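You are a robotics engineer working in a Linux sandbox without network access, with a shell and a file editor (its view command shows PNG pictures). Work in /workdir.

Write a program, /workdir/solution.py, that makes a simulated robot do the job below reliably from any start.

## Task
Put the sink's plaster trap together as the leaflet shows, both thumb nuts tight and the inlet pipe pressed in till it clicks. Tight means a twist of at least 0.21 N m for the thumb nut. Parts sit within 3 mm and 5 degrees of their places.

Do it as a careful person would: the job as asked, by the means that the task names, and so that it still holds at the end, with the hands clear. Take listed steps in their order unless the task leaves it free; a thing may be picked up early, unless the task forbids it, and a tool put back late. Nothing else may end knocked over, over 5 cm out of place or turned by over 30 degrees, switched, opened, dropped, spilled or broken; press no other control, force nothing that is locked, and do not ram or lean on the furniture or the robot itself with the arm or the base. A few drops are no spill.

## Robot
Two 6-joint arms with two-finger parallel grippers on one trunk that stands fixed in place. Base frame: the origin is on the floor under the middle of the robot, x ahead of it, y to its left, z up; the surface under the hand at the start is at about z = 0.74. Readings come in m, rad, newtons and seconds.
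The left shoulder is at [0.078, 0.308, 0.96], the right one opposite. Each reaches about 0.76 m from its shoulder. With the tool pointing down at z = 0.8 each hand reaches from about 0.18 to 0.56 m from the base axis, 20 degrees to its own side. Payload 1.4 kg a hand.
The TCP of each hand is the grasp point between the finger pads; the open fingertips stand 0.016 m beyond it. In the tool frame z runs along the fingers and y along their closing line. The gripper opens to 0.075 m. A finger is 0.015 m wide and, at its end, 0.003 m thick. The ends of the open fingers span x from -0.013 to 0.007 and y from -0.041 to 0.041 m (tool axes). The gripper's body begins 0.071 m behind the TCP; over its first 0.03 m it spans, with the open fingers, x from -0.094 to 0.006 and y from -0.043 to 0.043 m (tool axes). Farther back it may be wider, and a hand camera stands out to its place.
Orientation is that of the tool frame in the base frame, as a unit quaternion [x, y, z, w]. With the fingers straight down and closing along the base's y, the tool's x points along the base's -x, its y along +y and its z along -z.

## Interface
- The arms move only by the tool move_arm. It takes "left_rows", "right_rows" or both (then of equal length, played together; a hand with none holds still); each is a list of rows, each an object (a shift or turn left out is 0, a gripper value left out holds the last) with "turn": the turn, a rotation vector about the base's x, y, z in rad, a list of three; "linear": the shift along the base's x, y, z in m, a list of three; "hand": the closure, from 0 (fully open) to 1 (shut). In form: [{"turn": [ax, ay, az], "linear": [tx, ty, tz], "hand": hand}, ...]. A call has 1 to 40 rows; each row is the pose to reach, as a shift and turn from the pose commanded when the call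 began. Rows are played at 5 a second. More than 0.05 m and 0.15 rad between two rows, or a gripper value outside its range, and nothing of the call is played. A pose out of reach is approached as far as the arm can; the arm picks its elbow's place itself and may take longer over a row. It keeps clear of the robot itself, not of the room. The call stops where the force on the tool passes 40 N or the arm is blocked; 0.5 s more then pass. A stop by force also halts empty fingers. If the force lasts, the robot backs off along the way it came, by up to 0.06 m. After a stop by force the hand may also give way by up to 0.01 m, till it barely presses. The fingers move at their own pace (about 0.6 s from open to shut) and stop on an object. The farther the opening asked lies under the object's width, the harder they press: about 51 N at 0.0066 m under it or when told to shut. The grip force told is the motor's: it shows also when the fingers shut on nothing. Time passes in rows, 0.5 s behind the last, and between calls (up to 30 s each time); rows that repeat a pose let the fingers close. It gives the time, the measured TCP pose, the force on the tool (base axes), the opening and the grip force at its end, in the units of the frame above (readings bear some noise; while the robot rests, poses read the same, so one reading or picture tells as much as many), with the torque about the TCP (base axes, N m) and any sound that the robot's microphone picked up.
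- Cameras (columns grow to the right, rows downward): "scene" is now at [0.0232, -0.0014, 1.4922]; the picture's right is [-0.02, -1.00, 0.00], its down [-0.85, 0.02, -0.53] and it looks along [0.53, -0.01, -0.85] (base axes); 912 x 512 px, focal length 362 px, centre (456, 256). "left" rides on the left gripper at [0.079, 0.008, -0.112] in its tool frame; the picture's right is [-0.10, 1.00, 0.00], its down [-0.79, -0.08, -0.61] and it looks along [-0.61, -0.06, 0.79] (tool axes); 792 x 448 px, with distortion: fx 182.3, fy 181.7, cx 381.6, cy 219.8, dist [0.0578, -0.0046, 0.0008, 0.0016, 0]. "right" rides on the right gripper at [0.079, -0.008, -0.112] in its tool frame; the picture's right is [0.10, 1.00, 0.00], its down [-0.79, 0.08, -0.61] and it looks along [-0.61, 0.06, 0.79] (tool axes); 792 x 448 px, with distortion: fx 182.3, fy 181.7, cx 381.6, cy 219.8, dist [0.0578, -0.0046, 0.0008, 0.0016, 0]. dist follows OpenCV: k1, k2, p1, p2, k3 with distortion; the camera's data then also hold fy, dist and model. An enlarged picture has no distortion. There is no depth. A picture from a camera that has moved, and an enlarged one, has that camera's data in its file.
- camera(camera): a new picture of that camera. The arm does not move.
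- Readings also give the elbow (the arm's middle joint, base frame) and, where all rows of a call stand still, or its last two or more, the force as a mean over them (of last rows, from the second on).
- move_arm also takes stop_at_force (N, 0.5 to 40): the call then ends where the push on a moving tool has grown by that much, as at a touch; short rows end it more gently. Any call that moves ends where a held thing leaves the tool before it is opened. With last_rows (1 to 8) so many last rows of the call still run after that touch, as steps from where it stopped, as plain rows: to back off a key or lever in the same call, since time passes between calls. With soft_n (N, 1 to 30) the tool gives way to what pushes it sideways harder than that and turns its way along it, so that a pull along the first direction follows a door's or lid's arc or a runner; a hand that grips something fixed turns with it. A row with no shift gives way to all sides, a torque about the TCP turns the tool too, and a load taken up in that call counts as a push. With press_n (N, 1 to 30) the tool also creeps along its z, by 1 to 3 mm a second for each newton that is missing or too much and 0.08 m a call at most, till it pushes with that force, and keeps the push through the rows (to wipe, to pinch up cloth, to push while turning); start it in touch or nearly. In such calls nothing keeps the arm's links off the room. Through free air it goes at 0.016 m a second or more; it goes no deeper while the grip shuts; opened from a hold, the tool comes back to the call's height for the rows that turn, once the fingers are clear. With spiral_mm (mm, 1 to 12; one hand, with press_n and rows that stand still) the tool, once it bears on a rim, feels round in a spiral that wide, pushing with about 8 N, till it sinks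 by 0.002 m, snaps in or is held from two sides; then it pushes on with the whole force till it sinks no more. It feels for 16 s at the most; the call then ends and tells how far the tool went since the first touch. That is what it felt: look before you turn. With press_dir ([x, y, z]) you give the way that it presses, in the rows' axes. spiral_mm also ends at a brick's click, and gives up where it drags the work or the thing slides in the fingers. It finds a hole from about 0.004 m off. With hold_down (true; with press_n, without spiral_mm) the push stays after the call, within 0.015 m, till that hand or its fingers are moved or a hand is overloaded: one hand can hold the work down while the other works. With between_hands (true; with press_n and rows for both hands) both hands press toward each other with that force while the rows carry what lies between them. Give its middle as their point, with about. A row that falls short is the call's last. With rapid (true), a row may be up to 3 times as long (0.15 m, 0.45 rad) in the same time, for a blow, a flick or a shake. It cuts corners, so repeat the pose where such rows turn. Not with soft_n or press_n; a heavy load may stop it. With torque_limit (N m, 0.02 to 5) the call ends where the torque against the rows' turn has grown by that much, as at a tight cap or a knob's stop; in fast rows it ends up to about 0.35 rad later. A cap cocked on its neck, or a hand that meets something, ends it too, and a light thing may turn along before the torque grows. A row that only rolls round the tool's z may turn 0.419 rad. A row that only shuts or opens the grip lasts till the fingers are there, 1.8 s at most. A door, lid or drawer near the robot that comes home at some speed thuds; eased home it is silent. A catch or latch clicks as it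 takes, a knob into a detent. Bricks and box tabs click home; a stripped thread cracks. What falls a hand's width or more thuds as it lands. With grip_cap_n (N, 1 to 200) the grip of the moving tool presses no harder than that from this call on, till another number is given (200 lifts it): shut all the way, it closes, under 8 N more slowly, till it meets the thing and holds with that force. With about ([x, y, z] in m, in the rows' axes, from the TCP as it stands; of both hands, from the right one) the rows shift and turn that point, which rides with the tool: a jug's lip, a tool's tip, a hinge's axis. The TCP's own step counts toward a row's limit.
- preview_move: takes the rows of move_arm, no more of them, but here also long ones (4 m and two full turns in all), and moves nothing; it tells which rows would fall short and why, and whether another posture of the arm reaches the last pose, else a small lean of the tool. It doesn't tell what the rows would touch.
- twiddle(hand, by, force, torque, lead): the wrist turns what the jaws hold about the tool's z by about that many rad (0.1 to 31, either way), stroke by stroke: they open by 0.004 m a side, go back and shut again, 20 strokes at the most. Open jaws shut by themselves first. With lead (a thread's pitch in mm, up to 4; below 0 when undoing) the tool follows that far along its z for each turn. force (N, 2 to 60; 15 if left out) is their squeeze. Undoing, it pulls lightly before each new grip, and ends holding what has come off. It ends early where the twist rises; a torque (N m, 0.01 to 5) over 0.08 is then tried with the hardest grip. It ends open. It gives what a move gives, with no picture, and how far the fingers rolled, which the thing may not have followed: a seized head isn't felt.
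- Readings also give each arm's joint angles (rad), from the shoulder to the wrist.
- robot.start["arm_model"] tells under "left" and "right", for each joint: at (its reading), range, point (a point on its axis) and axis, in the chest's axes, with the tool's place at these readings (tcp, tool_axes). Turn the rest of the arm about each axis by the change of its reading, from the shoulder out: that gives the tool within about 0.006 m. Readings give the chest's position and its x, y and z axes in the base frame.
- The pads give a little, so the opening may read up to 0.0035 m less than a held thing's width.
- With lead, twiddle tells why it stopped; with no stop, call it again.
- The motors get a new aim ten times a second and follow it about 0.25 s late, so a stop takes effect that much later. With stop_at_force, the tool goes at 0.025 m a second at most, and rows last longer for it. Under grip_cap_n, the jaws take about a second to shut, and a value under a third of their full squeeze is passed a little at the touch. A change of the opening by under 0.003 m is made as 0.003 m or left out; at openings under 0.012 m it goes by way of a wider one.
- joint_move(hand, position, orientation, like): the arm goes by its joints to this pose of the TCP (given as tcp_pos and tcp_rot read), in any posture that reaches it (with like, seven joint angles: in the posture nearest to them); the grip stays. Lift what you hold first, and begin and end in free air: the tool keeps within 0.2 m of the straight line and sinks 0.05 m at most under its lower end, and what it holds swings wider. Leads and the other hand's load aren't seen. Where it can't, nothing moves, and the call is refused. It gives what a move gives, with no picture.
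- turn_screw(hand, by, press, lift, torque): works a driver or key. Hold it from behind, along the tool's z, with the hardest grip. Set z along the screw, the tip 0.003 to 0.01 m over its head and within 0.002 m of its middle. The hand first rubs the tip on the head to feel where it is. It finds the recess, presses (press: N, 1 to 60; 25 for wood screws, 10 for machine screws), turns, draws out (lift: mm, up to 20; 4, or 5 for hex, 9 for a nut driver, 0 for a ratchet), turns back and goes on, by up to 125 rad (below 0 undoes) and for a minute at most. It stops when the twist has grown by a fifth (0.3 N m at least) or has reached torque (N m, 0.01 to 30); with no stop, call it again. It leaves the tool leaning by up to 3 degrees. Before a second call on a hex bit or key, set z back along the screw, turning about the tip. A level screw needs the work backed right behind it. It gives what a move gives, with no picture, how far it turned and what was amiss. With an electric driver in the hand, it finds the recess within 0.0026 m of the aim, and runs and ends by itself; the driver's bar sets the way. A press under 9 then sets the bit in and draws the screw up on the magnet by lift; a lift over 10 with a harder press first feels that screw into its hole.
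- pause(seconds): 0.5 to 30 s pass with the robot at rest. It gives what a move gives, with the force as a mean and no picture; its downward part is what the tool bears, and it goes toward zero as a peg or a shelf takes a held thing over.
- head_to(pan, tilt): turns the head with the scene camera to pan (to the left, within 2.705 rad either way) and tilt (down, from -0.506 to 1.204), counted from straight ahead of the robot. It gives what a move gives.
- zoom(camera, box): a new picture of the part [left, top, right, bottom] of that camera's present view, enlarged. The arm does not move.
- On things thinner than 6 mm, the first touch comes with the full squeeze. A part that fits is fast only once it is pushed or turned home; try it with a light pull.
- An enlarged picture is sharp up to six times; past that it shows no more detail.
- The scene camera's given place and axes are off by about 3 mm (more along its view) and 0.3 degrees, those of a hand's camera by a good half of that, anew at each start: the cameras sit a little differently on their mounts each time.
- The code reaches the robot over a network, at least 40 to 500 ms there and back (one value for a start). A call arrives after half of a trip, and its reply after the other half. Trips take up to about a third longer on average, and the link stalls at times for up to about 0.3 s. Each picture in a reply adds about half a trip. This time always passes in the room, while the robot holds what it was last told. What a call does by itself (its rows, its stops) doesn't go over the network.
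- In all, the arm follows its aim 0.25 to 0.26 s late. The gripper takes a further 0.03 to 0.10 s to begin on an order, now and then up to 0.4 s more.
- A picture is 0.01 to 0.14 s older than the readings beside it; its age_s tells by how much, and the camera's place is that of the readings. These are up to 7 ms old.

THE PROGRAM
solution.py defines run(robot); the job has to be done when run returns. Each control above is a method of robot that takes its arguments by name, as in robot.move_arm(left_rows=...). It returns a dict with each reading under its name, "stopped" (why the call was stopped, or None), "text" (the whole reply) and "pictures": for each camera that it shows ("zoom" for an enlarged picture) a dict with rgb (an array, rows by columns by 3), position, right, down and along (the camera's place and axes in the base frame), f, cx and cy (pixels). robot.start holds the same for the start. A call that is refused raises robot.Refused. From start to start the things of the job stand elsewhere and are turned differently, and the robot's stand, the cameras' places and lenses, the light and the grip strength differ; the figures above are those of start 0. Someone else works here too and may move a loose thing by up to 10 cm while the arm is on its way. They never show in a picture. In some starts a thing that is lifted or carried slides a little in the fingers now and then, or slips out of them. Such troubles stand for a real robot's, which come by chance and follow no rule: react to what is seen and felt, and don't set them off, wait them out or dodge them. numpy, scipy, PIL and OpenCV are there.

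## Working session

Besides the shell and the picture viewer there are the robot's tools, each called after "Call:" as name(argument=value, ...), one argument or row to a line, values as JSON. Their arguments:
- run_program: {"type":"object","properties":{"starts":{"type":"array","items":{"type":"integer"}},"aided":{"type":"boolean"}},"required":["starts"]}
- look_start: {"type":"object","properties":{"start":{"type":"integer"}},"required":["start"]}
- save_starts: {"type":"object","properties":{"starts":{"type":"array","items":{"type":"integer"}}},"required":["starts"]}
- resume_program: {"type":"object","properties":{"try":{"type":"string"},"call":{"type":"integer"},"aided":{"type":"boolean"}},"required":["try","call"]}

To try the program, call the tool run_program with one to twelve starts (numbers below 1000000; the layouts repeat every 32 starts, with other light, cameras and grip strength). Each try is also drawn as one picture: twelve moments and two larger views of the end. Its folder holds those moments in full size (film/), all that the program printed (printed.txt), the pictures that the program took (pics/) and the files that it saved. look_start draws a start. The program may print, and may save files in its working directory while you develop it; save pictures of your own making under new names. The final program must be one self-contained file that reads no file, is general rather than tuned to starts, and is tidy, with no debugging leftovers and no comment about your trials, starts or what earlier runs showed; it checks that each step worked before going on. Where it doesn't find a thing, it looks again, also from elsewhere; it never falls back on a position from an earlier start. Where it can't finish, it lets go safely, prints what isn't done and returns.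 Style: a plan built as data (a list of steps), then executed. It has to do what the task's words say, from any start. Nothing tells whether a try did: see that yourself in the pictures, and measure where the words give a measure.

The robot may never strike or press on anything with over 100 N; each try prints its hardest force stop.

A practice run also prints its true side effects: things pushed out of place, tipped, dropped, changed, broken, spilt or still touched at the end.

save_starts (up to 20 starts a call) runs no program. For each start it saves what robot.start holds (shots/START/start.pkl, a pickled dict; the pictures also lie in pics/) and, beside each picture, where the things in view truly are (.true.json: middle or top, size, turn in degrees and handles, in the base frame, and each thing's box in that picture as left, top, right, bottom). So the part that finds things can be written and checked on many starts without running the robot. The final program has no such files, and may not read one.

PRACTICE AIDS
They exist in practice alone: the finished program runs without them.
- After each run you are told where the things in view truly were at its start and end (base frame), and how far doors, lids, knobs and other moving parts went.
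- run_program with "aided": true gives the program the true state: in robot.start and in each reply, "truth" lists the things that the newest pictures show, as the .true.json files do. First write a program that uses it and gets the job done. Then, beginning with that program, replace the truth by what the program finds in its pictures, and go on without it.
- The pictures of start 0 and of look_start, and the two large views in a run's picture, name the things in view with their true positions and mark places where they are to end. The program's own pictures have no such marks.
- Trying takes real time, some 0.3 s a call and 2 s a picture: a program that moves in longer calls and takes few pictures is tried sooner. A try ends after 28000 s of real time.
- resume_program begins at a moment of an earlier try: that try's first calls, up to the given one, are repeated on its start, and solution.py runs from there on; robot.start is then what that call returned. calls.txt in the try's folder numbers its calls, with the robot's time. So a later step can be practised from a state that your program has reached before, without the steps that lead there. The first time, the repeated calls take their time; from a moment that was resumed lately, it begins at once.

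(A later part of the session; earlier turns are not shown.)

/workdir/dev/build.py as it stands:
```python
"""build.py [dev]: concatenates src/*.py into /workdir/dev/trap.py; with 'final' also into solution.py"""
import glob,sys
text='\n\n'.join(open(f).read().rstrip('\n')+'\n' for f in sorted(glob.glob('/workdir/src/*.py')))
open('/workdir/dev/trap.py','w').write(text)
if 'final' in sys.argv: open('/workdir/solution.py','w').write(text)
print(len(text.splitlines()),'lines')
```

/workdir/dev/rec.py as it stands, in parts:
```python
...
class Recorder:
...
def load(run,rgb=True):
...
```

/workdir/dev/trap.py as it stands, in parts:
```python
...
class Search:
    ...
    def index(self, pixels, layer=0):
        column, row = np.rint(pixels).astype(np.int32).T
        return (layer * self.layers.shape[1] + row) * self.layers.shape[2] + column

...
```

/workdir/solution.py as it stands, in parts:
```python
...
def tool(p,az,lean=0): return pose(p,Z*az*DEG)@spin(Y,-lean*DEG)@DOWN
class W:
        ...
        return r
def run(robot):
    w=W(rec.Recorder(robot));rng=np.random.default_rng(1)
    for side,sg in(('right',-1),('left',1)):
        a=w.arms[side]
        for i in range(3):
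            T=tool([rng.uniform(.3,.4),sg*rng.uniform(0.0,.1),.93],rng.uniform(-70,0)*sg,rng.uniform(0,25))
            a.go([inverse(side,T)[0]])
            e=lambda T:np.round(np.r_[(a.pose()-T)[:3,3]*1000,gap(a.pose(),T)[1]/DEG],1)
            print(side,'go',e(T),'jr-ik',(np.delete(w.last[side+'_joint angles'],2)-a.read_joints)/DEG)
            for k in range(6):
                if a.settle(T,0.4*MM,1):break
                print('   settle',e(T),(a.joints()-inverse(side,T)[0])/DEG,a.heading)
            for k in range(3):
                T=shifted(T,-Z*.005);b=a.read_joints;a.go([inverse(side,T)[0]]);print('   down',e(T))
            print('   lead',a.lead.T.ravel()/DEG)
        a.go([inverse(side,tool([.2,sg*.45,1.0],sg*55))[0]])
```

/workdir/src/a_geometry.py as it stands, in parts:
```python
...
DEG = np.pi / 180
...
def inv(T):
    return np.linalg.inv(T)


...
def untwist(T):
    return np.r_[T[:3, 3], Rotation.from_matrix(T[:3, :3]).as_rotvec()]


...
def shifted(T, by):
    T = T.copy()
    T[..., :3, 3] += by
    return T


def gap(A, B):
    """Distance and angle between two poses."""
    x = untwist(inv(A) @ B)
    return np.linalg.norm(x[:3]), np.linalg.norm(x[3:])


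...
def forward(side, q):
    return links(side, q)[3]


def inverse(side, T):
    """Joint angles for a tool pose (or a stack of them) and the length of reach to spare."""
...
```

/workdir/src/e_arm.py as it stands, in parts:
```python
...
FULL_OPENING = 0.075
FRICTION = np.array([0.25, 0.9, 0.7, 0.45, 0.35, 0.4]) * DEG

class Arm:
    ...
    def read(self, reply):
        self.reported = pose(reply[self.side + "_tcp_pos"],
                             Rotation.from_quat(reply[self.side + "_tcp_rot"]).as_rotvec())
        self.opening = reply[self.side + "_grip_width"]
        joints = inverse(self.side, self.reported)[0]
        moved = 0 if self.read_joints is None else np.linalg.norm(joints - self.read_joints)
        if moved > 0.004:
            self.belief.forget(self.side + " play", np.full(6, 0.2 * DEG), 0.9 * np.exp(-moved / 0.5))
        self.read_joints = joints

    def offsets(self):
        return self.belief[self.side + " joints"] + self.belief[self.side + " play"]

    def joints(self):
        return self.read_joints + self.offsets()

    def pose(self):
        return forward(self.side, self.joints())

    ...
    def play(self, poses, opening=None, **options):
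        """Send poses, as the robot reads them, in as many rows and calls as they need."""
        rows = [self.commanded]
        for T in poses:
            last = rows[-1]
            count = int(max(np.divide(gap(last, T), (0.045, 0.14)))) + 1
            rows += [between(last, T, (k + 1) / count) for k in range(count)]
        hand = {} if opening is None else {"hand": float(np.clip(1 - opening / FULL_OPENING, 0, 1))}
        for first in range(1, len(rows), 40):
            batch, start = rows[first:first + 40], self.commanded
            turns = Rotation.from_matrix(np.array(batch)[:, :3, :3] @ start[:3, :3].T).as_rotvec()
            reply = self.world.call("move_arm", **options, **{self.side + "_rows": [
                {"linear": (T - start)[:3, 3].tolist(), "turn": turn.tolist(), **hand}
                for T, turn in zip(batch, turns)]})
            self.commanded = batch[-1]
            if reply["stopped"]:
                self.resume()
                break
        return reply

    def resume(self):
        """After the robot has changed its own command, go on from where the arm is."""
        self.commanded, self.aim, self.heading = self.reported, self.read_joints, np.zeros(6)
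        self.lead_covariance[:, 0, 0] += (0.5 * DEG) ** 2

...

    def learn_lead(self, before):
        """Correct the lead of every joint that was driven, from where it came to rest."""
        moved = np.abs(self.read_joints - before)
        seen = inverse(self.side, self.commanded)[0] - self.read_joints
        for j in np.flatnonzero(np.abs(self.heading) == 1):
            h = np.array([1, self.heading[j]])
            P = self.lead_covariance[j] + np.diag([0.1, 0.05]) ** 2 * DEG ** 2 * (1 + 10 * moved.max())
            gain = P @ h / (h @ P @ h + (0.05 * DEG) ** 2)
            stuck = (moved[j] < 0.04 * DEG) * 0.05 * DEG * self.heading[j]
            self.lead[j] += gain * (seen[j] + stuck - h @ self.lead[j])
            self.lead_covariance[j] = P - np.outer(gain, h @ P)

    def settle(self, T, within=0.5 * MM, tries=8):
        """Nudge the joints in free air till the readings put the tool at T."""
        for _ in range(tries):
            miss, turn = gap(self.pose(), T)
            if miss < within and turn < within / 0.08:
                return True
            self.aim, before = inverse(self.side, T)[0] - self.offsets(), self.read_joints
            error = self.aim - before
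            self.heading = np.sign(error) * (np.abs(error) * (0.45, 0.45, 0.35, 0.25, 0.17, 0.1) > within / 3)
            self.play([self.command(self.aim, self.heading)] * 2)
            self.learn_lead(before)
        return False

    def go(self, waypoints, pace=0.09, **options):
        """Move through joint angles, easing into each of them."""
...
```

Call:
run_program(
  starts=[2],
)

```text
start 2: the program ran to its end; ended at 83 s after 64 calls; force stops 0; side effects: none; picture: runs/010_start2/film.png
truly, at the start (base frame, m): trap tank middle [0.481, -0.065, 0.792], turned -180.0 degrees; tall blue weir middle [0.7, 0.0, 0.784], turned 180.0 degrees; middle yellow weir middle [0.66, 0.0, 0.779], turned 180.0 degrees; low green weir middle [0.74, 0.0, 0.774], turned 180.0 degrees; strainer basket middle [0.275, -0.226, 0.778], turned -51.0 degrees; trap lid middle [0.521, 0.138, 0.753], turned 179.0 degrees; thumb nut middle [0.362, 0.168, 0.748], turned -124.0 degrees; thumb nut middle [0.279, 0.062, 0.748], turned 142.0 degrees; inlet pipe middle [0.281, -0.025, 0.759], turned 40.0 degrees; trap leaflet middle [0.549, -0.281, 0.873], turned 176.0 degrees
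truly, at the end (base frame, m): trap tank middle [0.481, -0.065, 0.792], turned -180.0 degrees; tall blue weir middle [0.7, 0.0, 0.784], turned 180.0 degrees; middle yellow weir middle [0.66, 0.0, 0.779], turned 180.0 degrees; low green weir middle [0.74, 0.0, 0.774], turned 180.0 degrees; strainer basket middle [0.275, -0.226, 0.778], turned -51.0 degrees; trap lid middle [0.521, 0.138, 0.753], turned 179.0 degrees; thumb nut middle [0.362, 0.168, 0.748], turned -124.0 degrees; thumb nut middle [0.279, 0.062, 0.748], turned 142.0 degrees; inlet pipe middle [0.281, -0.025, 0.759], turned 40.0 degrees; trap leaflet middle [0.549, -0.281, 0.873], turned 176.0 degrees
] [ 1.  1.  1. -1. -1. -1.]
   settle [-20.5  34.8  47.9  44.5] [-6.98 -0.62 -9.29 19.92  0.94 36.23] [ 1.  1.  1. -1. -1. -1.]
   settle [-20.5  34.8  47.9  44.4] [-6.97 -0.61 -9.3  19.92  0.94 36.13] [ 1.  1.  1. -1. -1. -1.]
   settle [-20.5  34.8  47.8  44.4] [-6.97 -0.61 -9.28 19.9   0.94 36.13] [ 1.  1.  1. -1. -1. -1.]
   settle [-20.6  34.7  47.8  44.4] [-6.95 -0.62 -9.27 19.9   0.94 36.15] [ 1.  1.  1. -1. -1. -1.]
   down [-20.6  34.7  52.8  44.4]
   down [-55.9  69.5  57.5  34.6]
   down [-76.9  47.5 -77.   32.5]
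   lead [ 30.71  57.37 -17.8  -57.52 -26.39  19.92   9.86  15.41  -1.15  20.37   7.21   5.44]
left go [-57.3  86.1 -92.1  39.3] jr-ik [ 0.01  0.02  0.03  0.08 -0.08  0.09]
   settle [ -1.1  94.4 -52.1  32.3] [ -6.27 -18.77  37.41 -28.71  15.93  18.47] [-1.  1. -1.  1. -1. -1.]
   settle [-113.1   93.4   -8.7   15.5] [ -1.92 -35.62  41.91 -10.88  -5.27  12.26] [ 1.  1. -1.  1. -1. -1.]
   settle [-118.5  140.6  -58.1   13.1] [-12.73 -38.3   55.9  -19.4  -10.75  -3.47] [ 1.  1. -1.  1.  1. -1.]
   settle [-118.5  141.1  -58.    13.1] [-12.84 -38.5   56.01 -19.4  -10.75  -3.56] [ 1.  1. -1.  1.  1.  1.]
   settle [-118.5  141.1  -58.    13.1] [-12.84 -38.5   56.01 -19.4  -10.75  -3.56] [ 1.  1. -1.  1.  1.  1.]
   settle [-62.2 229.9 -79.1  13.5] [-39.15 -34.21  57.39 -22.12 -13.42 -48.28] [ 1.  1. -1.  1.  1.  1.]
   down [ 253.8  329.9 -103.7   56.2]
   down [288.6  36.9 165.1 110.2]
   down [227.5 -19.1 279.5  68.8]
   lead [33.7  27.69 14.58 34.67 59.86 17.09  7.46  7.99 65.32 33.68 28.62 23.27]
left go [ 98.4 184.2 412.1  89.2] jr-ik [ 0.1   0.2  -0.28  0.12  0.11  0.01]
   settle [ 22.5 -29.2 456.4 127.1] [   9.6   -16.47    7.52 -103.33    7.43  -90.06] [ 1. -1.  1. -1.  1.  1.]
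   settle [ -4.4   0.3 339.9 149.7] [ -16.21  -19.42   32.09 -129.89  -57.24  -61.5 ] [-1.  1. -1.  1. -1.  1.]
   settle [ 71.5 -20.6 356.2 159. ] [ -11.4   -15.64   20.11  -97.07  -36.67 -122.07] [ 1.  1. -1.  1.  1.  1.]
   settle [ 70.7  -9.3 332.4 152.3] [ -10.03  -14.27   27.2  -109.28  -30.04 -114.82] [ 1.  1. -1.  1.  1.  1.]
   settle [ 69.4  -8.6 331.4 152.7] [  -9.98  -13.81   27.67 -111.08  -29.94 -114.73] [ 1.  1. -1.  1.  1.  1.]
   settle [ 69.3  -8.6 331.4 152.7] [  -9.97  -13.83   27.69 -111.08  -29.93 -114.73] [ 1.  1. -1.  1.  1.  1.]
   down [ 82.9 -46.8 351.  157.5]
   down [ 82.6 -46.  352.6 157.8]
   down [ 81.2 -46.9 358.2 158. ]
   lead [-123.99   55.33  -78.33   69.93   83.9   -24.45   29.     44.46   40.26    7.07    1.26   12.89]
```

```bash
cd /workdir && head -24 runs/010_start2/printed.txt | cut -c1-150; cd dev; python3 - <<'E'
import rec
L=rec.load('/workdir/runs/010_start2')
for i,(n,k,r) in enumerate(L):
    t=r['text']
    if i and i<26 and ('short' in t or 'stop' in t or 'reach' in t): print(i,len(list(k.values())[0]),t[:420].replace('\n',' | '))
E
```

```text
right go [-1.7 -1.5 -2.9  0.8] jr-ik [-0.06 -0.01  0.01 -0.02 -0.02 -0.04]
   settle [1.1 0.3 0.4 0.3] [-0.07 -0.07  0.06 -0.33 -0.03  0.04] [-1. -1. -1. -1. -1.  0.]
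   settle [0.  0.1 0.7 0.1] [-0.   -0.   -0.16  0.17 -0.05 -0.02] [ 1.  1. -1.  1.  0. -0.]
   settle [ 0.5 -0.1  0.2  0.1] [-0.02 -0.01 -0.02 -0.06  0.07 -0.05] [ 0.  0.  1. -1.  1.  0.]
   settle [-0.7  0.1  0.3  0.2] [ 0.07 -0.01 -0.08  0.22 -0.05 -0.07] [ 0.  0.  0.  1. -1.  0.]
   settle [ 0.8 -0.2 -0.2  0.2] [-0.06  0.04  0.02 -0.16  0.03 -0.15] [-1.  0.  1. -1.  1.  0.]
   settle [-1.  -0.2 -0.2  0.1] [ 0.05 -0.08  0.12  0.08 -0.04  0.01] [ 1. -1. -0.  1. -0.  1.]
   down [-1.1 -0.2 -2.   0.5]
   down [-1.7  0.7 -0.2  0.2]
   down [-0.4  1.   0.7  0.2]
   lead [-0.24 -0.19 -0.11 -0.27 -0.09 -0.06  0.14  0.66  0.67  0.33  0.33  0.35]
right go [ 3.4 -0.2  1.2  1. ] jr-ik [-0.04  0.03 -0.09  0.09  0.04  0.04]
   settle [-0.2  0.1  0.1  0.3] [ 0.07  0.29 -0.44  0.47  0.12  0.16] [ 1.  1. -1.  1.  1.  1.]
   settle [ 0.  -0.2 -2.   0.3] [-0.01  0.27  0.07 -0.1   0.01 -0.04] [-1. -1.  1. -1. -1. -1.]
   settle [-0.3  0.   0.6  0.1] [-0.02 -0.04 -0.08  0.14 -0.1   0.07] [ 0. -1. -1.  1. -0.  0.]
   settle [-0.2 -0.4 -0.2  0.4] [ 0.16 -0.13  0.22 -0.14  0.39 -0.04] [ 1.  1.  1. -1.  1. -0.]
   settle [-0.2 -1.2 -0.9  0.3] [-0.03  0.03  0.16  0.03  0.16 -0.07] [-1.  1. -1.  1. -1.  0.]
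   settle [0.1 1.4 0.8 0.3] [ 0.05  0.02 -0.2  -0.03 -0.21  0.01] [ 1. -1. -1. -1. -1.  0.]
   down [-0.9 -0.3 -1.1  0.1]
   down [-0.8  0.4  1.8  0.1]
   down [-0.5  0.7 -0.2  0.1]
   lead [-0.08 -0.25 -0.1  -0.05  0.12  0.14  0.12  0.9   0.48  0.34  0.27  0.38]
right go [ -8.6 -21.   -8.2   3.3] jr-ik [ 0.   -0.03 -0.09  0.13 -0.02 -0.05]
   settle [ -8.6 -21.   -8.2   3.3] [-1.65 -3.48  7.08 -2.17 -0.57  1.41] [ 1.  1. -1.  1.  1. -1.]
21 9 t: 30.1 | left_tcp_pos: [0.312, 0.1163, 0.9857] | left_tcp_rot: [0.001, 1.0, -0.006, -0.001] | left_wrist_force: [-0.5, -0.1, 0.0] | left_torque: [0.01, 0.03, -0.02] | left_grip_width: 0.075 | left_grasp_force: 0.1 | left_joint angles: [0.55, 0.29, 0.0, 1.47, 1.377, 1.559, 0.548] | left_elbow: [0.1413, 0.2499, 1.213] | right_tcp_pos: [0.3464, -0.0238, 0.9218] | right_tcp_rot: [-0.124, 0.987, 0.014, 0.103] | right_wrist_force: [-2.0, -3.5,
22 2 t: 30.9 | left_tcp_pos: [0.312, 0.1163, 0.9857] | left_tcp_rot: [0.001, 1.0, -0.006, -0.001] | left_wrist_force: [0.2, 0.2, -0.6] | left_torque: [-0.01, 0.0, 0.02] | left_grip_width: 0.075 | left_grasp_force: 0.0 | left_joint angles: [0.55, 0.29, 0.0, 1.47, 1.377, 1.559, 0.548] | left_elbow: [0.1413, 0.2499, 1.213] | right_tcp_pos: [0.3464, -0.0238, 0.9218] | right_tcp_rot: [-0.124, 0.987, 0.014, 0.103] | right_wrist_force: [-2.9, -3.4, -
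23 2 t: 31.7 | left_tcp_pos: [0.312, 0.1163, 0.9857] | left_tcp_rot: [0.001, 1.0, -0.006, -0.001] | left_wrist_force: [-0.2, -0.2, -0.1] | left_torque: [-0.02, -0.02, -0.01] | left_grip_width: 0.075 | left_grasp_force: 0.1 | left_joint angles: [0.55, 0.29, 0.0, 1.47, 1.377, 1.559, 0.548] | left_elbow: [0.1413, 0.2499, 1.213] | right_tcp_pos: [0.3464, -0.0237, 0.9219] | right_tcp_rot: [-0.125, 0.987, 0.014, 0.103] | right_wrist_force: [-2.4, -2
24 2 t: 32.6 | left_tcp_pos: [0.312, 0.1163, 0.9857] | left_tcp_rot: [0.001, 1.0, -0.006, -0.001] | left_wrist_force: [-0.9, 0.7, 0.4] | left_torque: [0.01, 0.02, -0.01] | left_grip_width: 0.075 | left_grasp_force: 0.0 | left_joint angles: [0.55, 0.29, 0.0, 1.47, 1.377, 1.559, 0.548] | left_elbow: [0.1413, 0.2499, 1.213] | right_tcp_pos: [0.3464, -0.0237, 0.9219] | right_tcp_rot: [-0.125, 0.987, 0.014, 0.103] | right_wrist_force: [-1.9, -3.1, 
25 2 t: 33.4 | left_tcp_pos: [0.312, 0.1163, 0.9857] | left_tcp_rot: [0.001, 1.0, -0.006, -0.001] | left_wrist_force: [0.0, -0.3, -0.4] | left_torque: [0.01, 0.0, -0.03] | left_grip_width: 0.075 | left_grasp_force: 0.1 | left_joint angles: [0.55, 0.29, 0.0, 1.47, 1.377, 1.559, 0.548] | left_elbow: [0.1413, 0.2499, 1.213] | right_tcp_pos: [0.3464, -0.0236, 0.9219] | right_tcp_rot: [-0.125, 0.987, 0.014, 0.103] | right_wrist_force: [-3.0, -3.8, 
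```

```bash
cd /workdir/dev; python3 - <<'E'
import rec
L=rec.load('/workdir/runs/010_start2')
for i in (21,22):
    r=L[i][2];print(r['stopped'],[x for x in r['text'].split('\n') if not x.startswith(('left_','right_','chest'))])
import pickle
for s in range(16):
    r=pickle.load(open(f'/workdir/shots/{s}/start.pkl','rb'));print(s,r['left_tcp_pos'],r['right_tcp_pos'],end=' | ')
E
```

```text
None ['t: 30.1', 'right hand out of reach, approached as far as the arm can: row 5 (row 5: the arm would meet the other arm; short by 0.008 m and 0.017 rad)', "right joints allow a turn about the tool's z of: [1.571, 0.0]", 'head pan, tilt: [-0.035, 1.052]']
None ['t: 30.9', 'right hand out of reach, approached as far as the arm can: row 1 (row 1: the arm would meet the other arm; short by 0.023 m and 0.052 rad)', "right joints allow a turn about the tool's z of: [1.571, 0.0]", 'head pan, tilt: [-0.035, 1.052]']
0 [0.2919, 0.4178, 0.9822] [0.2783, -0.1843, 1.0101] | 1 [0.2921, 0.4146, 1.0056] [0.3261, -0.2761, 0.9859] | 2 [0.3119, 0.1162, 0.9856] [0.2434, -0.1209, 1.033] | 3 [0.2949, 0.4134, 0.9825] [0.2971, -0.2589, 0.9843] | 4 [0.2958, 0.4137, 0.9824] [0.3563, -0.238, 0.9847] | 5 [0.2718, 0.0409, 0.9863] [0.2832, -0.1753, 1.0254] | 6 [0.3073, 0.1362, 0.9845] [0.2938, -0.1591, 1.0052] | 7 [0.2763, 0.4404, 0.9836] [0.2462, -0.482, 0.9838] | 8 [0.2727, 0.4548, 0.9831] [0.3044, -0.1353, 1.0099] | 9 [0.2954, 0.4039, 0.9826] [0.3199, -0.2311, 1.0132] | 10 [0.2899, 0.4212, 0.9833] [0.3143, -0.2401, 0.9851] | 11 [0.2934, 0.1524, 0.9861] [0.3063, -0.1375, 0.9853] | 12 [0.2713, 0.0398, 0.9858] [0.3318, -0.213, 0.9846] | 13 [0.3014, 0.396, 0.9816] [0.2772, -0.2813, 1.0293] | 14 [0.2668, 0.0704, 0.9846] [0.3006, -0.2543, 1.0071] | 15 [0.2813, 0.4385, 0.9833] [0.3337, -0.2101, 0.9847] | 
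```

```bash
cd /workdir && python3 - <<'E'
s=open('/workdir/src/a_geometry.py').read()
s+='''

def tool_jacobian(side, q):
    """Shift of the tool point and turn of the tool, in base axes, for a turn of each joint."""
    T = forward(side, q)
    columns = []
    for step in np.eye(6) * 1e-6:
        U = forward(side, q + step)
        D = U[:3, :3] @ T[:3, :3].T
        columns.append([*(U - T)[:3, 3], D[2, 1], D[0, 2], D[1, 0]])
    return np.array(columns).T / 1e-6
'''
open('/workdir/src/a_geometry.py','w').write(s)
s=open('/workdir/src/e_arm.py').read()
s=s.replace('''        joints = inverse(self.side, self.reported)[0]
        moved = 0''','''        joints = np.delete(reply[self.side + "_joint angles"], 2)
        T = forward(self.side, joints)
        miss = np.r_[(self.reported - T)[:3, 3], untwist(self.reported @ inv(T))[3:]]
        J = tool_jacobian(self.side, joints)
        joints += J.T @ np.linalg.solve(J @ J.T + np.diag([0.02] * 3 + [4] * 3), miss)
        self.dbg=miss
        moved = 0''')
s=s.replace('''            if reply["stopped"]:
                self.resume()
                break
''','''            if "out of reach" in reply["text"]:
                reply["stopped"] = reply["stopped"] or "out of reach"
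            if reply["stopped"]:
                self.resume()
                break
''')
a=s.index("    def learn_lead");b=s.index("    def go(")
s=s[:a]+'''    def learn_lead(self, before):
        """Correct the lead of every joint that was driven, from where it came to rest."""
        moved = np.abs(self.read_joints - before)
        seen = inverse(self.side, self.commanded)[0] - self.read_joints
        for j in np.flatnonzero((np.abs(self.heading) == 1) & (np.abs(self.aim - before) > 0.03 * DEG)):
            h = np.array([1, self.heading[j]])
            P = self.lead_covariance[j] + np.diag([0.03, 0.03]) ** 2 * DEG ** 2 * (1 + 60 * moved.max())
            gain = P @ h / (h @ P @ h + (0.04 * DEG) ** 2)
            stuck = (moved[j] < 0.03 * DEG) * 0.04 * DEG * self.heading[j]
            self.lead[j] += gain * np.clip(seen[j] + stuck - h @ self.lead[j], -0.6 * DEG, 0.6 * DEG)
            self.lead_covariance[j] = P - np.outer(gain, h @ P)
        self.lead[:, 0] = np.clip(self.lead[:, 0], -2.5 * DEG, 2.5 * DEG)
        self.lead[:, 1] = np.clip(self.lead[:, 1], 0.3 * FRICTION, 2 * FRICTION)

    def nudge(self, T):
        """One small step to T, in which only the joints that are off are driven."""
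        start, before = inverse(self.side, self.commanded)[0], self.read_joints
        self.aim = inverse(self.side, T)[0] - self.offsets()
        error = self.aim - before
        self.heading = np.sign(error) * (np.abs(error) > np.array([0.04, 0.05, 0.05, 0.07, 0.08, 0.15]) * DEG)
        end = self.aim + self.lead[:, 0] + self.lead[:, 1] * self.heading
        reply = self.play([forward(self.side, start + (end - start) * share) for share in (0.55, 0.85, 1)])
        self.learn_lead(before)
        return reply

'''+s[b:]
s=s.replace("[0.25, 0.9, 0.7, 0.45, 0.35, 0.4]","[0.18, 0.75, 0.55, 0.3, 0.28, 0.33]")
open('/workdir/src/e_arm.py','w').write(s)
s=open('/workdir/solution.py').read()
s=s[:s.index("def run")]+'''def run(robot):
    w=W(rec.Recorder(robot));rng=np.random.default_rng(1)
    for side,sg in(('right',-1),('left',1)): w.arms[side].go([inverse(side,tool([.2,sg*.45,1.0],sg*55))[0]])
    for side,sg in(('right',-1),('left',1)):
        a=w.arms[side]
        for i in range(3):
            T=tool([rng.uniform(.3,.4),sg*rng.uniform(0.0,.1),.93],rng.uniform(-70,0)*sg,rng.uniform(0,25))
            a.go([inverse(side,T)[0]])
            e=lambda T:np.round(np.r_[(a.pose()-T)[:3,3]*1000,gap(a.pose(),T)[1]/DEG],1)
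            print(side,'go',e(T),a.dbg*1000)
            for k in range(9):
                if k>2:T=shifted(T,-Z*.002)
                a.nudge(T)
                print('  ',k,e(T),(a.joints()-inverse(side,T)[0])/DEG,''.join('-0+'[int(h)+1] for h in a.heading))
            print('   lead',a.lead.T.ravel()/DEG)
        a.go([inverse(side,tool([.2,sg*.45,1.0],sg*55))[0]])
'''
s=s.replace("def run(robot):\n","def run(robot):\n    sys.stdout=open('log.txt','w',buffering=1)\n")
open('/workdir/solution.py','w').write(s)
E
python3 dev/build.py
```

```text
844 lines
```

Call:
run_program(
  starts=[2],
)

```text
start 2: the program ran to its end; ended at 126 s after 66 calls; force stops 0; side effects: trap lid on the floor; picture: runs/011_start2/film.png
truly, at the start (base frame, m): trap tank middle [0.481, -0.065, 0.792], turned -180.0 degrees; tall blue weir middle [0.7, 0.0, 0.784], turned 180.0 degrees; middle yellow weir middle [0.66, 0.0, 0.779], turned 180.0 degrees; low green weir middle [0.74, 0.0, 0.774], turned 180.0 degrees; strainer basket middle [0.275, -0.226, 0.778], turned -51.0 degrees; trap lid middle [0.521, 0.138, 0.753], turned 179.0 degrees; thumb nut middle [0.362, 0.168, 0.748], turned -124.0 degrees; thumb nut middle [0.279, 0.062, 0.748], turned 142.0 degrees; inlet pipe middle [0.281, -0.025, 0.759], turned 40.0 degrees; trap leaflet middle [0.549, -0.281, 0.873], turned 176.0 degrees
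truly, at the end (base frame, m): trap tank middle [0.644, 0.169, 0.792], turned 105.0 degrees; tall blue weir middle [0.7, 0.0, 0.784], turned 180.0 degrees; middle yellow weir middle [0.66, -0.001, 0.779], turned 179.0 degrees; low green weir middle [0.74, 0.0, 0.774], turned 180.0 degrees; strainer basket middle [0.275, -0.226, 0.778], turned -51.0 degrees; trap lid middle [0.797, 0.135, 0.013], turned -143.0 degrees; thumb nut middle [0.362, 0.168, 0.748], turned -124.0 degrees; thumb nut middle [0.279, 0.062, 0.748], turned 142.0 degrees; inlet pipe middle [0.264, -0.001, 0.76], turned 119.0 degrees
```

```bash
cd /workdir && cat runs/011_start2/log.txt
```

```text
right go [10.9 -5.7 10.4  3.3] [-0.03 -0.12 -0.15 -1.8   0.88  2.57]
   0 [ 7.4 -3.4  6.4  2.3] [-0.41 -0.71 -0.39 -0.46  1.48  0.01] ++++--
   1 [ 7.2 -3.2  6.1  2.2] [-0.38 -0.66 -0.39 -0.45  1.46  0.02] ++++-0
   2 [ 7.1 -3.   6.   2.2] [-0.34 -0.67 -0.34 -0.52  1.49  0.03] ++++-0
   3 [ 7.2 -2.8  7.8  2.3] [-0.32 -0.75 -0.67 -0.16  1.49  0.12] +++0-0
   4 [10.   2.   8.2  3.2] [-0.   -0.85 -0.3  -1.79  1.29  0.04] +++--0
   5 [10.   2.   9.9  3.2] [-0.   -0.92 -0.64 -1.35  1.29  0.04] 0+++-0
   6 [10.4  2.4 11.4  3.5] [ 0.01 -1.15 -0.6  -1.5   1.29  0.04] 0+++-0
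   7 [10.6  2.7 13.   3.6] [ 0.02 -1.25 -0.85 -1.25  1.28  0.1 ] 0+++-0
   8 [11.3  3.  14.1  4. ] [ 0.02 -1.54 -0.66 -1.6   1.29 -0.09] 0+++-0
   lead [ 0.67  2.34  1.78  1.88 -2.5  -0.18  0.36  1.5   1.1   0.6   0.56  0.53]
right go [-15.7  12.8  16.1   6.1] [-0.14  0.35 -0.05  1.06 -0.71 -0.25]
   0 [-14.   12.   15.    5.9] [ 0.43 -1.43 -1.09  1.65 -5.56 -1.  ] -++-++
   1 [-13.2  12.5  14.1   5.9] [ 0.38 -1.72 -0.49  0.83 -5.57 -0.89] -++-++
   2 [-12.8  12.7  13.7   6. ] [ 0.33 -1.83 -0.22  0.46 -5.66 -0.9 ] -++-++
   3 [-12.4  13.1  15.4   6.1] [ 0.32 -2.12 -0.2   0.35 -5.65 -0.78] -++-++
   4 [-12.   13.6  16.5   6.4] [ 0.28 -2.45  0.03 -0.   -5.76 -0.73] -++-++
   5 [-11.5  14.1  17.8   6.5] [ 0.28 -2.65  0.02 -0.12 -5.77 -0.7 ] -++-++
   6 [-11.3  14.3  18.7   6.4] [ 0.27 -2.57 -0.29  0.18 -5.76 -0.53] -++-++
   7 [-11.   14.9  19.2   6.5] [ 0.3  -2.51 -0.5   0.28 -5.77 -0.52] -++-++
   8 [-10.6  15.4  19.6   6.7] [ 0.25 -2.72 -0.27 -0.08 -5.87 -0.38] -++-++
   lead [-0.75  2.5   2.5   0.69 -0.27  1.93  0.36  1.5   1.1   0.57  0.56  0.66]
right go [-7.   7.7 12.4  4.9] [-0.66 -0.01  0.05  0.36 -0.94  0.98]
   0 [-6.3  8.5 11.2  4.7] [-0.34 -1.59  0.14 -0.27 -4.22  1.02] +++-+-
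   1 [-5.7  7.8 12.5  3.9] [-0.19 -1.2  -0.81  0.67 -3.5   0.96] ++-++-
   2 [-4.7  8.2 11.8  4.1] [-0.17 -1.7   0.15 -0.54 -3.41  0.64] +++-+-
   3 [-4.3  8.2 13.7  4. ] [-0.16 -1.71 -0.29 -0.14 -3.3   0.54] +++++-
   4 [-4.1  8.5 15.2  4. ] [-0.14 -1.76 -0.54  0.06 -3.31  0.43] +++-+-
   5 [-3.2  9.  16.6  4.1] [-0.04 -2.02 -0.44 -0.27 -2.99  0.16] +++-+-
   6 [-0.9  8.  18.   4.4] [-0.33 -2.36 -0.19 -0.72 -3.   -0.08] 0++-+-
   7 [-2.4  9.7 19.5  4.5] [ 0.   -2.57 -0.2  -0.7  -2.93  0.04] +++++0
   8 [-1.   9.1 20.9  4.6] [-0.19 -2.58 -0.49 -0.48 -2.92  0.05] 0++++0
   lead [-0.09  2.5   2.5   1.3   1.96  0.59  0.36  1.5   1.1   0.52  0.56  0.63]
left go [ 0.2 -0.5 -1.2  0.4] [ 0.23  0.45 -0.25  0.94  1.27  1.77]
   0 [ 0.1 -0.1 -0.7  0.2] [ 0.02  0.09  0.05 -0.11 -0.03 -0.22] +-0++-
   1 [ 0.4 -0.3  0.4  0.4] [-0.06  0.12 -0.24  0.14 -0.04  0.32] 0--+0+
   2 [-0.3  0.1 -0.6  0.1] [ 0.03  0.05  0.06 -0.01  0.03  0.09] +-+-0-
   3 [-0.4  0.4  0.4  0.2] [ 0.    0.02 -0.11  0.27  0.04  0.04] 00+-00
   4 [ 0.5 -0.2  1.8  0.1] [-0.01 -0.01 -0.41  0.35  0.03  0.03] 00+-00
   5 [ 0.6  0.6 -1.4  0.2] [-0.12  0.14  0.15 -0.22  0.03  0.01] 0++-00
   6 [ 0.   0.1 -1.2  0.1] [ 0.01 -0.01  0.29 -0.33  0.02 -0.1 ] +-+-00
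   7 [ 0.1  0.7 -0.7  0.1] [-0.1   0.07  0.07 -0.   -0.01 -0.1 ] 0++-00
   8 [ 0.2 -0.8  1.3  0.2] [ 0.1  -0.09 -0.18  0.07  0.04  0.01] +0+-00
   lead [-0.01 -0.07 -0.03  0.02  0.   -0.1   0.14  0.53  0.42  0.21  0.19  0.16]
left go [ 0.7  1.7 -0.1  0.2] [ 0.03  0.26  0.03 -0.03 -0.19  0.9 ]
   0 [ 0.5 -1.1 -0.4  0.2] [ 0.03  0.45 -0.55  0.27 -0.09 -0.06] ++-+0+
   1 [ 0.6 -0.7 -0.2  0.2] [ 0.03  0.36 -0.46  0.27  0.01 -0.15] 0-+-+0
   2 [-0.8  0.6 -1.6  0.3] [ 0.02  0.12  0.22 -0.03 -0.06 -0.14] 0-+-00
   3 [-0.9  0.4  0.4  0.4] [ 0.06  0.07 -0.17  0.4  -0.03 -0.14] 0-+-00
   4 [ 0.   0.4 -2.   0.1] [-0.04  0.01  0.45 -0.44 -0.02 -0.14] -0+-00
   5 [-0.1 -0.3  0.8  0.1] [ 0.06 -0.06 -0.1   0.09  0.01 -0.05] 00-000
   6 [ 0.9 -0.4  0.2  0.2] [-0.05  0.03 -0.1  -0.09 -0.03 -0.14] -++-00
   7 [-0.6  0.  -0.7  0.2] [ 0.08 -0.08  0.28 -0.21 -0.01 -0.17] +0+-00
   8 [-0.3  2.  -0.5  0.2] [-0.19 -0.16  0.36 -0.   -0.01 -0.04] -++-0+
   lead [ 0.17 -0.3  -0.13  0.05  0.   -0.05  0.09  0.8   0.22  0.24  0.18  0.2 ]
left go [-5.2 -4.1  1.3  1.4] [-0.26  0.5  -0.11  0.96  0.26  2.59]
   0 [-0.2 -0.1  1.4  0.3] [-0.01 -0.3   0.14 -0.12 -0.14 -0.15] --+-++
   1 [-0.6  0.7 -0.3  0.3] [-0.    0.01 -0.    0.23  0.03 -0.07] 0+-++0
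   2 [-0.2 -0.   0.2  0.1] [ 0.01 -0.04  0.01  0.02 -0.04 -0.08] 000-00
   3 [-0.  -0.6  0.2  0.2] [ 0.05 -0.06  0.08 -0.19 -0.04  0.02] 0++-00
   4 [ 0.4 -0.2  0.9  0.2] [-0.05 -0.12 -0.   -0.07 -0.07  0.05] -++-00
   5 [-1.2 -1.1  0.4  0.2] [ 0.18 -0.   -0.1   0.17 -0.12  0.03] +++-00
   6 [ 0.1  1.1 -1.1  0.3] [-0.02  0.07  0.13 -0.01  0.26  0.03] -++-+0
   7 [-0.7 -0.4  0.9  0.2] [ 0.04 -0.07 -0.12  0.23 -0.11  0.15] 00+--0
   8 [-0.3  0.3 -0.6  0.2] [-0.05 -0.14  0.36 -0.31 -0.12  0.03] -++-+0
   lead [-0.16 -0.12 -0.06 -0.24  0.36  0.17  0.23  0.85  0.29  0.3   0.43  0.42]
```

View /workdir/runs/011_start2/film.png

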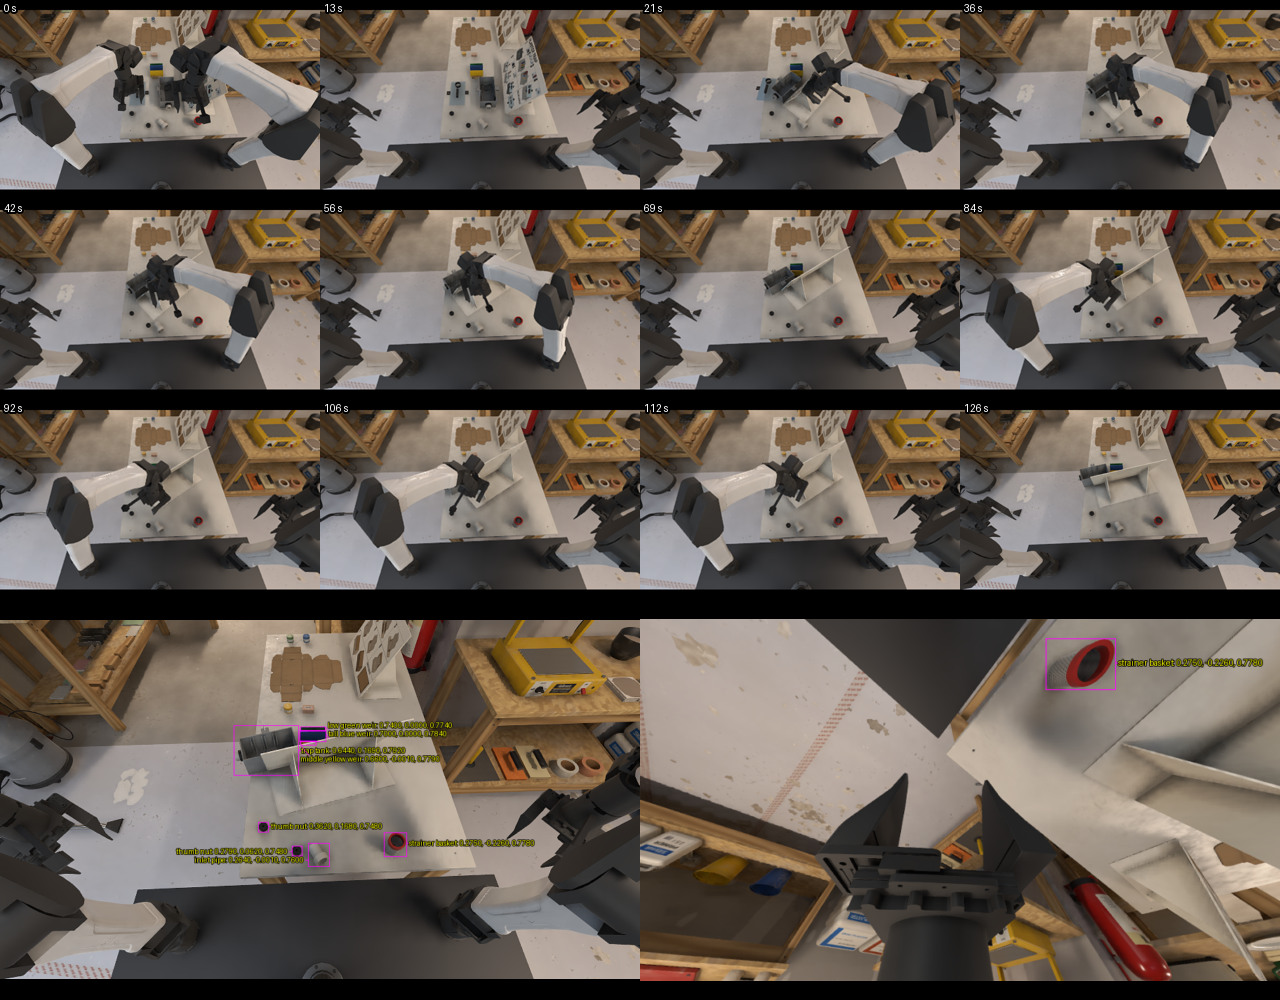

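```bash
cd /workdir/dev; python3 - <<'E'
import rec
L=rec.load('/workdir/runs/011_start2')
for i in (0,1,2,3,4,13,23,33):
    r=L[i][2];print(i,r['t'],r['stopped'],r['right_tcp_pos'],r['right_joint angles'],r['right_wrist_force'],[x for x in r['text'].split('\n') if 'reach' in x])
E
```

```text
0 0.0 None [0.2434, -0.1209, 1.033] [0.661, 0.08, 0.0, 1.531, 1.525, 1.56, 0.658] [0.0, -0.4, -0.1] []
1 6.6 None [0.1983, -0.4501, 1.0005] [-0.84, -0.091, 0.0, 1.831, 1.401, 1.583, 0.113] [0.7, -1.1, 1.1] []
2 13.4 None [0.1981, -0.4501, 1.0003] [-0.841, -0.091, 0.0, 1.831, 1.401, 1.583, 0.113] [1.1, -0.5, 1.4] []
3 20.9 None [0.3621, -0.1008, 0.9404] [0.562, 0.127, 0.0, 1.861, 0.74, 1.417, -0.422] [-2.1, -4.4, 6.2] []
4 22.1 None [0.3586, -0.0984, 0.9364] [0.572, 0.133, 0.0, 1.868, 0.74, 1.415, -0.431] [0.7, -3.5, 8.1] []
13 36.0 None [0.3155, -0.0295, 0.9461] [0.752, 0.382, 0.0, 1.491, 1.105, 1.562, 0.503] [-5.0, -7.6, 14.8] []
23 49.4 None [0.3479, 0.0049, 0.9424] [0.775, 0.517, 0.0, 1.309, 1.087, 1.6, 0.492] [-5.1, -5.4, 13.6] []
33 69.1 None [0.1902, -0.4393, 0.9851] [-0.822, -0.051, 0.0, 1.876, 1.419, 1.602, 0.127] [1.9, -1.8, 0.8] []
```

```bash
cd /workdir; sed -n '36,37p' runs/011_start2/calls.txt | cut -c1-500; cd dev; python3 - <<'E'
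import rec,numpy as np
from trap import *
np.set_printoptions(precision=2,suppress=True,linewidth=170)
L=rec.load('/workdir/runs/011_start2')
r=L[0][2];cmd=pose(r['left_tcp_pos'],Rotation.from_quat(r['left_tcp_rot']).as_rotvec())
pq=pc=0
for i,(n,k,r) in enumerate(L):
    if 'left_rows' in k:
        row=k['left_rows'][-1];c=pose(turn=row['turn'])@cmd;c[:3,3]=cmd[:3,3]+row['linear'];cmd=c
        q=np.delete(r['left_joint angles'],2);qc=inverse('left',cmd)[0]
        if 34<=i<56:print(i,'dcmd',(qc-pc)/DEG,'dq',(q-pq)/DEG,'lead',(qc-q)/DEG)
        pq,pc=q,qc
print([ (np.array(L[i][2]['right_joint angles'])*1000).astype(int).tolist() for i in range(35,41)])
print([ L[i][2]['right_tcp_pos'] for i in range(35,41)])
E
```

```text
36 79.5 s move_arm
37 80.8 s move_arm
35 dcmd [ 88.05  23.67 -10.67 -24.38  -2.43 -15.62] dq [ 87.72  22.63  -9.74 -24.06  -2.12 -15.3 ] lead [ 0.17  0.66 -0.61 -0.12 -0.16 -0.34]
36 dcmd [ 0.05 -1.2   0.44  0.54  0.46 -0.3 ] dq [ 0.   -0.11  0.    0.11  0.11 -0.52] lead [ 0.23 -0.42 -0.18  0.3   0.19 -0.13]
37 dcmd [-0.2  -0.08 -0.48  0.1  -0.16  0.71] dq [-0.11  0.11 -0.29  0.17  0.    0.52] lead [ 0.14 -0.62 -0.37  0.24  0.03  0.07]
38 dcmd [ 0.19 -0.09  0.97 -0.45  0.   -0.55] dq [ 0.11 -0.11  0.29 -0.11  0.06 -0.23] lead [ 0.21 -0.6   0.3  -0.1  -0.03 -0.25]
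39 dcmd [-0.2   0.65  0.31 -0.43  0.    0.08] dq [ 0.    0.11  0.23 -0.17  0.   -0.06] lead [ 0.01 -0.06  0.39 -0.36 -0.03 -0.11]
40 dcmd [ 0.    0.07  0.45 -0.62  0.    0.  ] dq [ 0.    0.    0.11 -0.29  0.    0.  ] lead [ 0.01  0.01  0.72 -0.7  -0.03 -0.11]
41 dcmd [-0.    0.69  0.64 -0.68  0.   -0.  ] dq [-0.11  0.17  0.86 -1.03  0.    0.  ] lead [ 0.13  0.53  0.5  -0.35 -0.03 -0.11]
42 dcmd [ 0.18 -1.16  0.25 -0.27  0.    0.  ] dq [ 0.11 -0.06  0.52 -0.57  0.   -0.11] lead [ 0.19 -0.57  0.24 -0.05 -0.03  0.  ]
43 dcmd [-0.18  1.2   0.15 -0.2   0.   -0.  ] dq [-0.11  0.17  0.11 -0.11 -0.06  0.  ] lead [ 0.12  0.45  0.27 -0.13  0.03  0.  ]
44 dcmd [ 0.17 -0.5   0.31 -0.43  0.    0.  ] dq [ 0.23 -0.11  0.06 -0.4   0.06  0.11] lead [ 0.07  0.07  0.52 -0.16 -0.03 -0.11]
45 dcmd [  6.98   7.08 -12.39  10.19   0.97  -0.15] dq [  6.7    6.42 -11.     9.51   0.74  -0.23] lead [ 0.34  0.73 -0.87  0.52  0.2  -0.03]
46 dcmd [ 0.23  0.27 -0.41  0.26 -0.19  0.24] dq [ 0.29  0.69 -0.97  0.57 -0.11  0.11] lead [ 0.28  0.31 -0.3   0.21  0.12  0.1 ]
47 dcmd [-0.26 -1.32  1.26 -0.68  0.18 -0.13] dq [ 0.   -0.06  0.11  0.    0.11 -0.11] lead [ 0.02 -0.95  0.84 -0.47  0.19  0.08]
48 dcmd [-0.   -0.35  0.44 -0.29 -0.19  0.  ] dq [-0.11 -0.23  0.69 -0.29  0.    0.  ] lead [ 0.14 -1.07  0.59 -0.47  0.01  0.08]
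49 dcmd [ 0.   -0.04  0.23 -0.41  0.    0.  ] dq [0.11 0.   0.   0.   0.   0.  ] lead [ 0.02 -1.1   0.82 -0.89  0.01  0.08]
50 dcmd [-0.24  0.73  0.52 -0.73  0.    0.  ] dq [-0.11  0.    0.97 -1.32  0.    0.  ] lead [-0.11 -0.38  0.36 -0.29  0.01  0.08]
51 dcmd [ 0.26  0.06 -0.88  0.25  0.    0.  ] dq [ 0.11  0.   -0.17  0.11  0.    0.11] lead [ 0.04 -0.32 -0.35 -0.16  0.01 -0.03]
52 dcmd [-0.22  0.8   1.29 -0.78  0.    0.  ] dq [-0.11  0.11  0.4  -0.57  0.   -0.11] lead [-0.07  0.37  0.54 -0.36  0.01  0.08]
53 dcmd [ 0.45 -0.69  0.45 -0.37  0.    0.  ] dq [ 0.11  0.    0.69 -0.63  0.    0.  ] lead [ 0.26 -0.32  0.3  -0.1   0.01  0.08]
54 dcmd [-0.41  0.8   0.16 -0.28 -0.    0.18] dq [-0.29  0.    0.52 -0.17  0.    0.11] lead [ 0.14  0.47 -0.06 -0.21  0.01  0.15]
55 dcmd [ -5.03  -6.52   5.62 -18.78   3.38  14.05] dq [ -4.3   -4.81   4.87 -17.93   2.46  13.69] lead [-0.59 -1.23  0.68 -1.05  0.92  0.51]
[[-845, -63, 0, 1885, 1424, 1602, 124], [-845, -63, 0, 1885, 1424, 1602, 124], [-845, -63, 0, 1885, 1424, 1602, 124], [-845, -63, 0, 1885, 1426, 1602, 124], [-845, -63, 0, 1885, 1426, 1602, 124], [-845, -63, 0, 1885, 1426, 1602, 124]]
[[0.1844, -0.4397, 0.9862], [0.1843, -0.4397, 0.9862], [0.1843, -0.4396, 0.9862], [0.1842, -0.4397, 0.9861], [0.1842, -0.4397, 0.9861], [0.1842, -0.4397, 0.9861]]
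```

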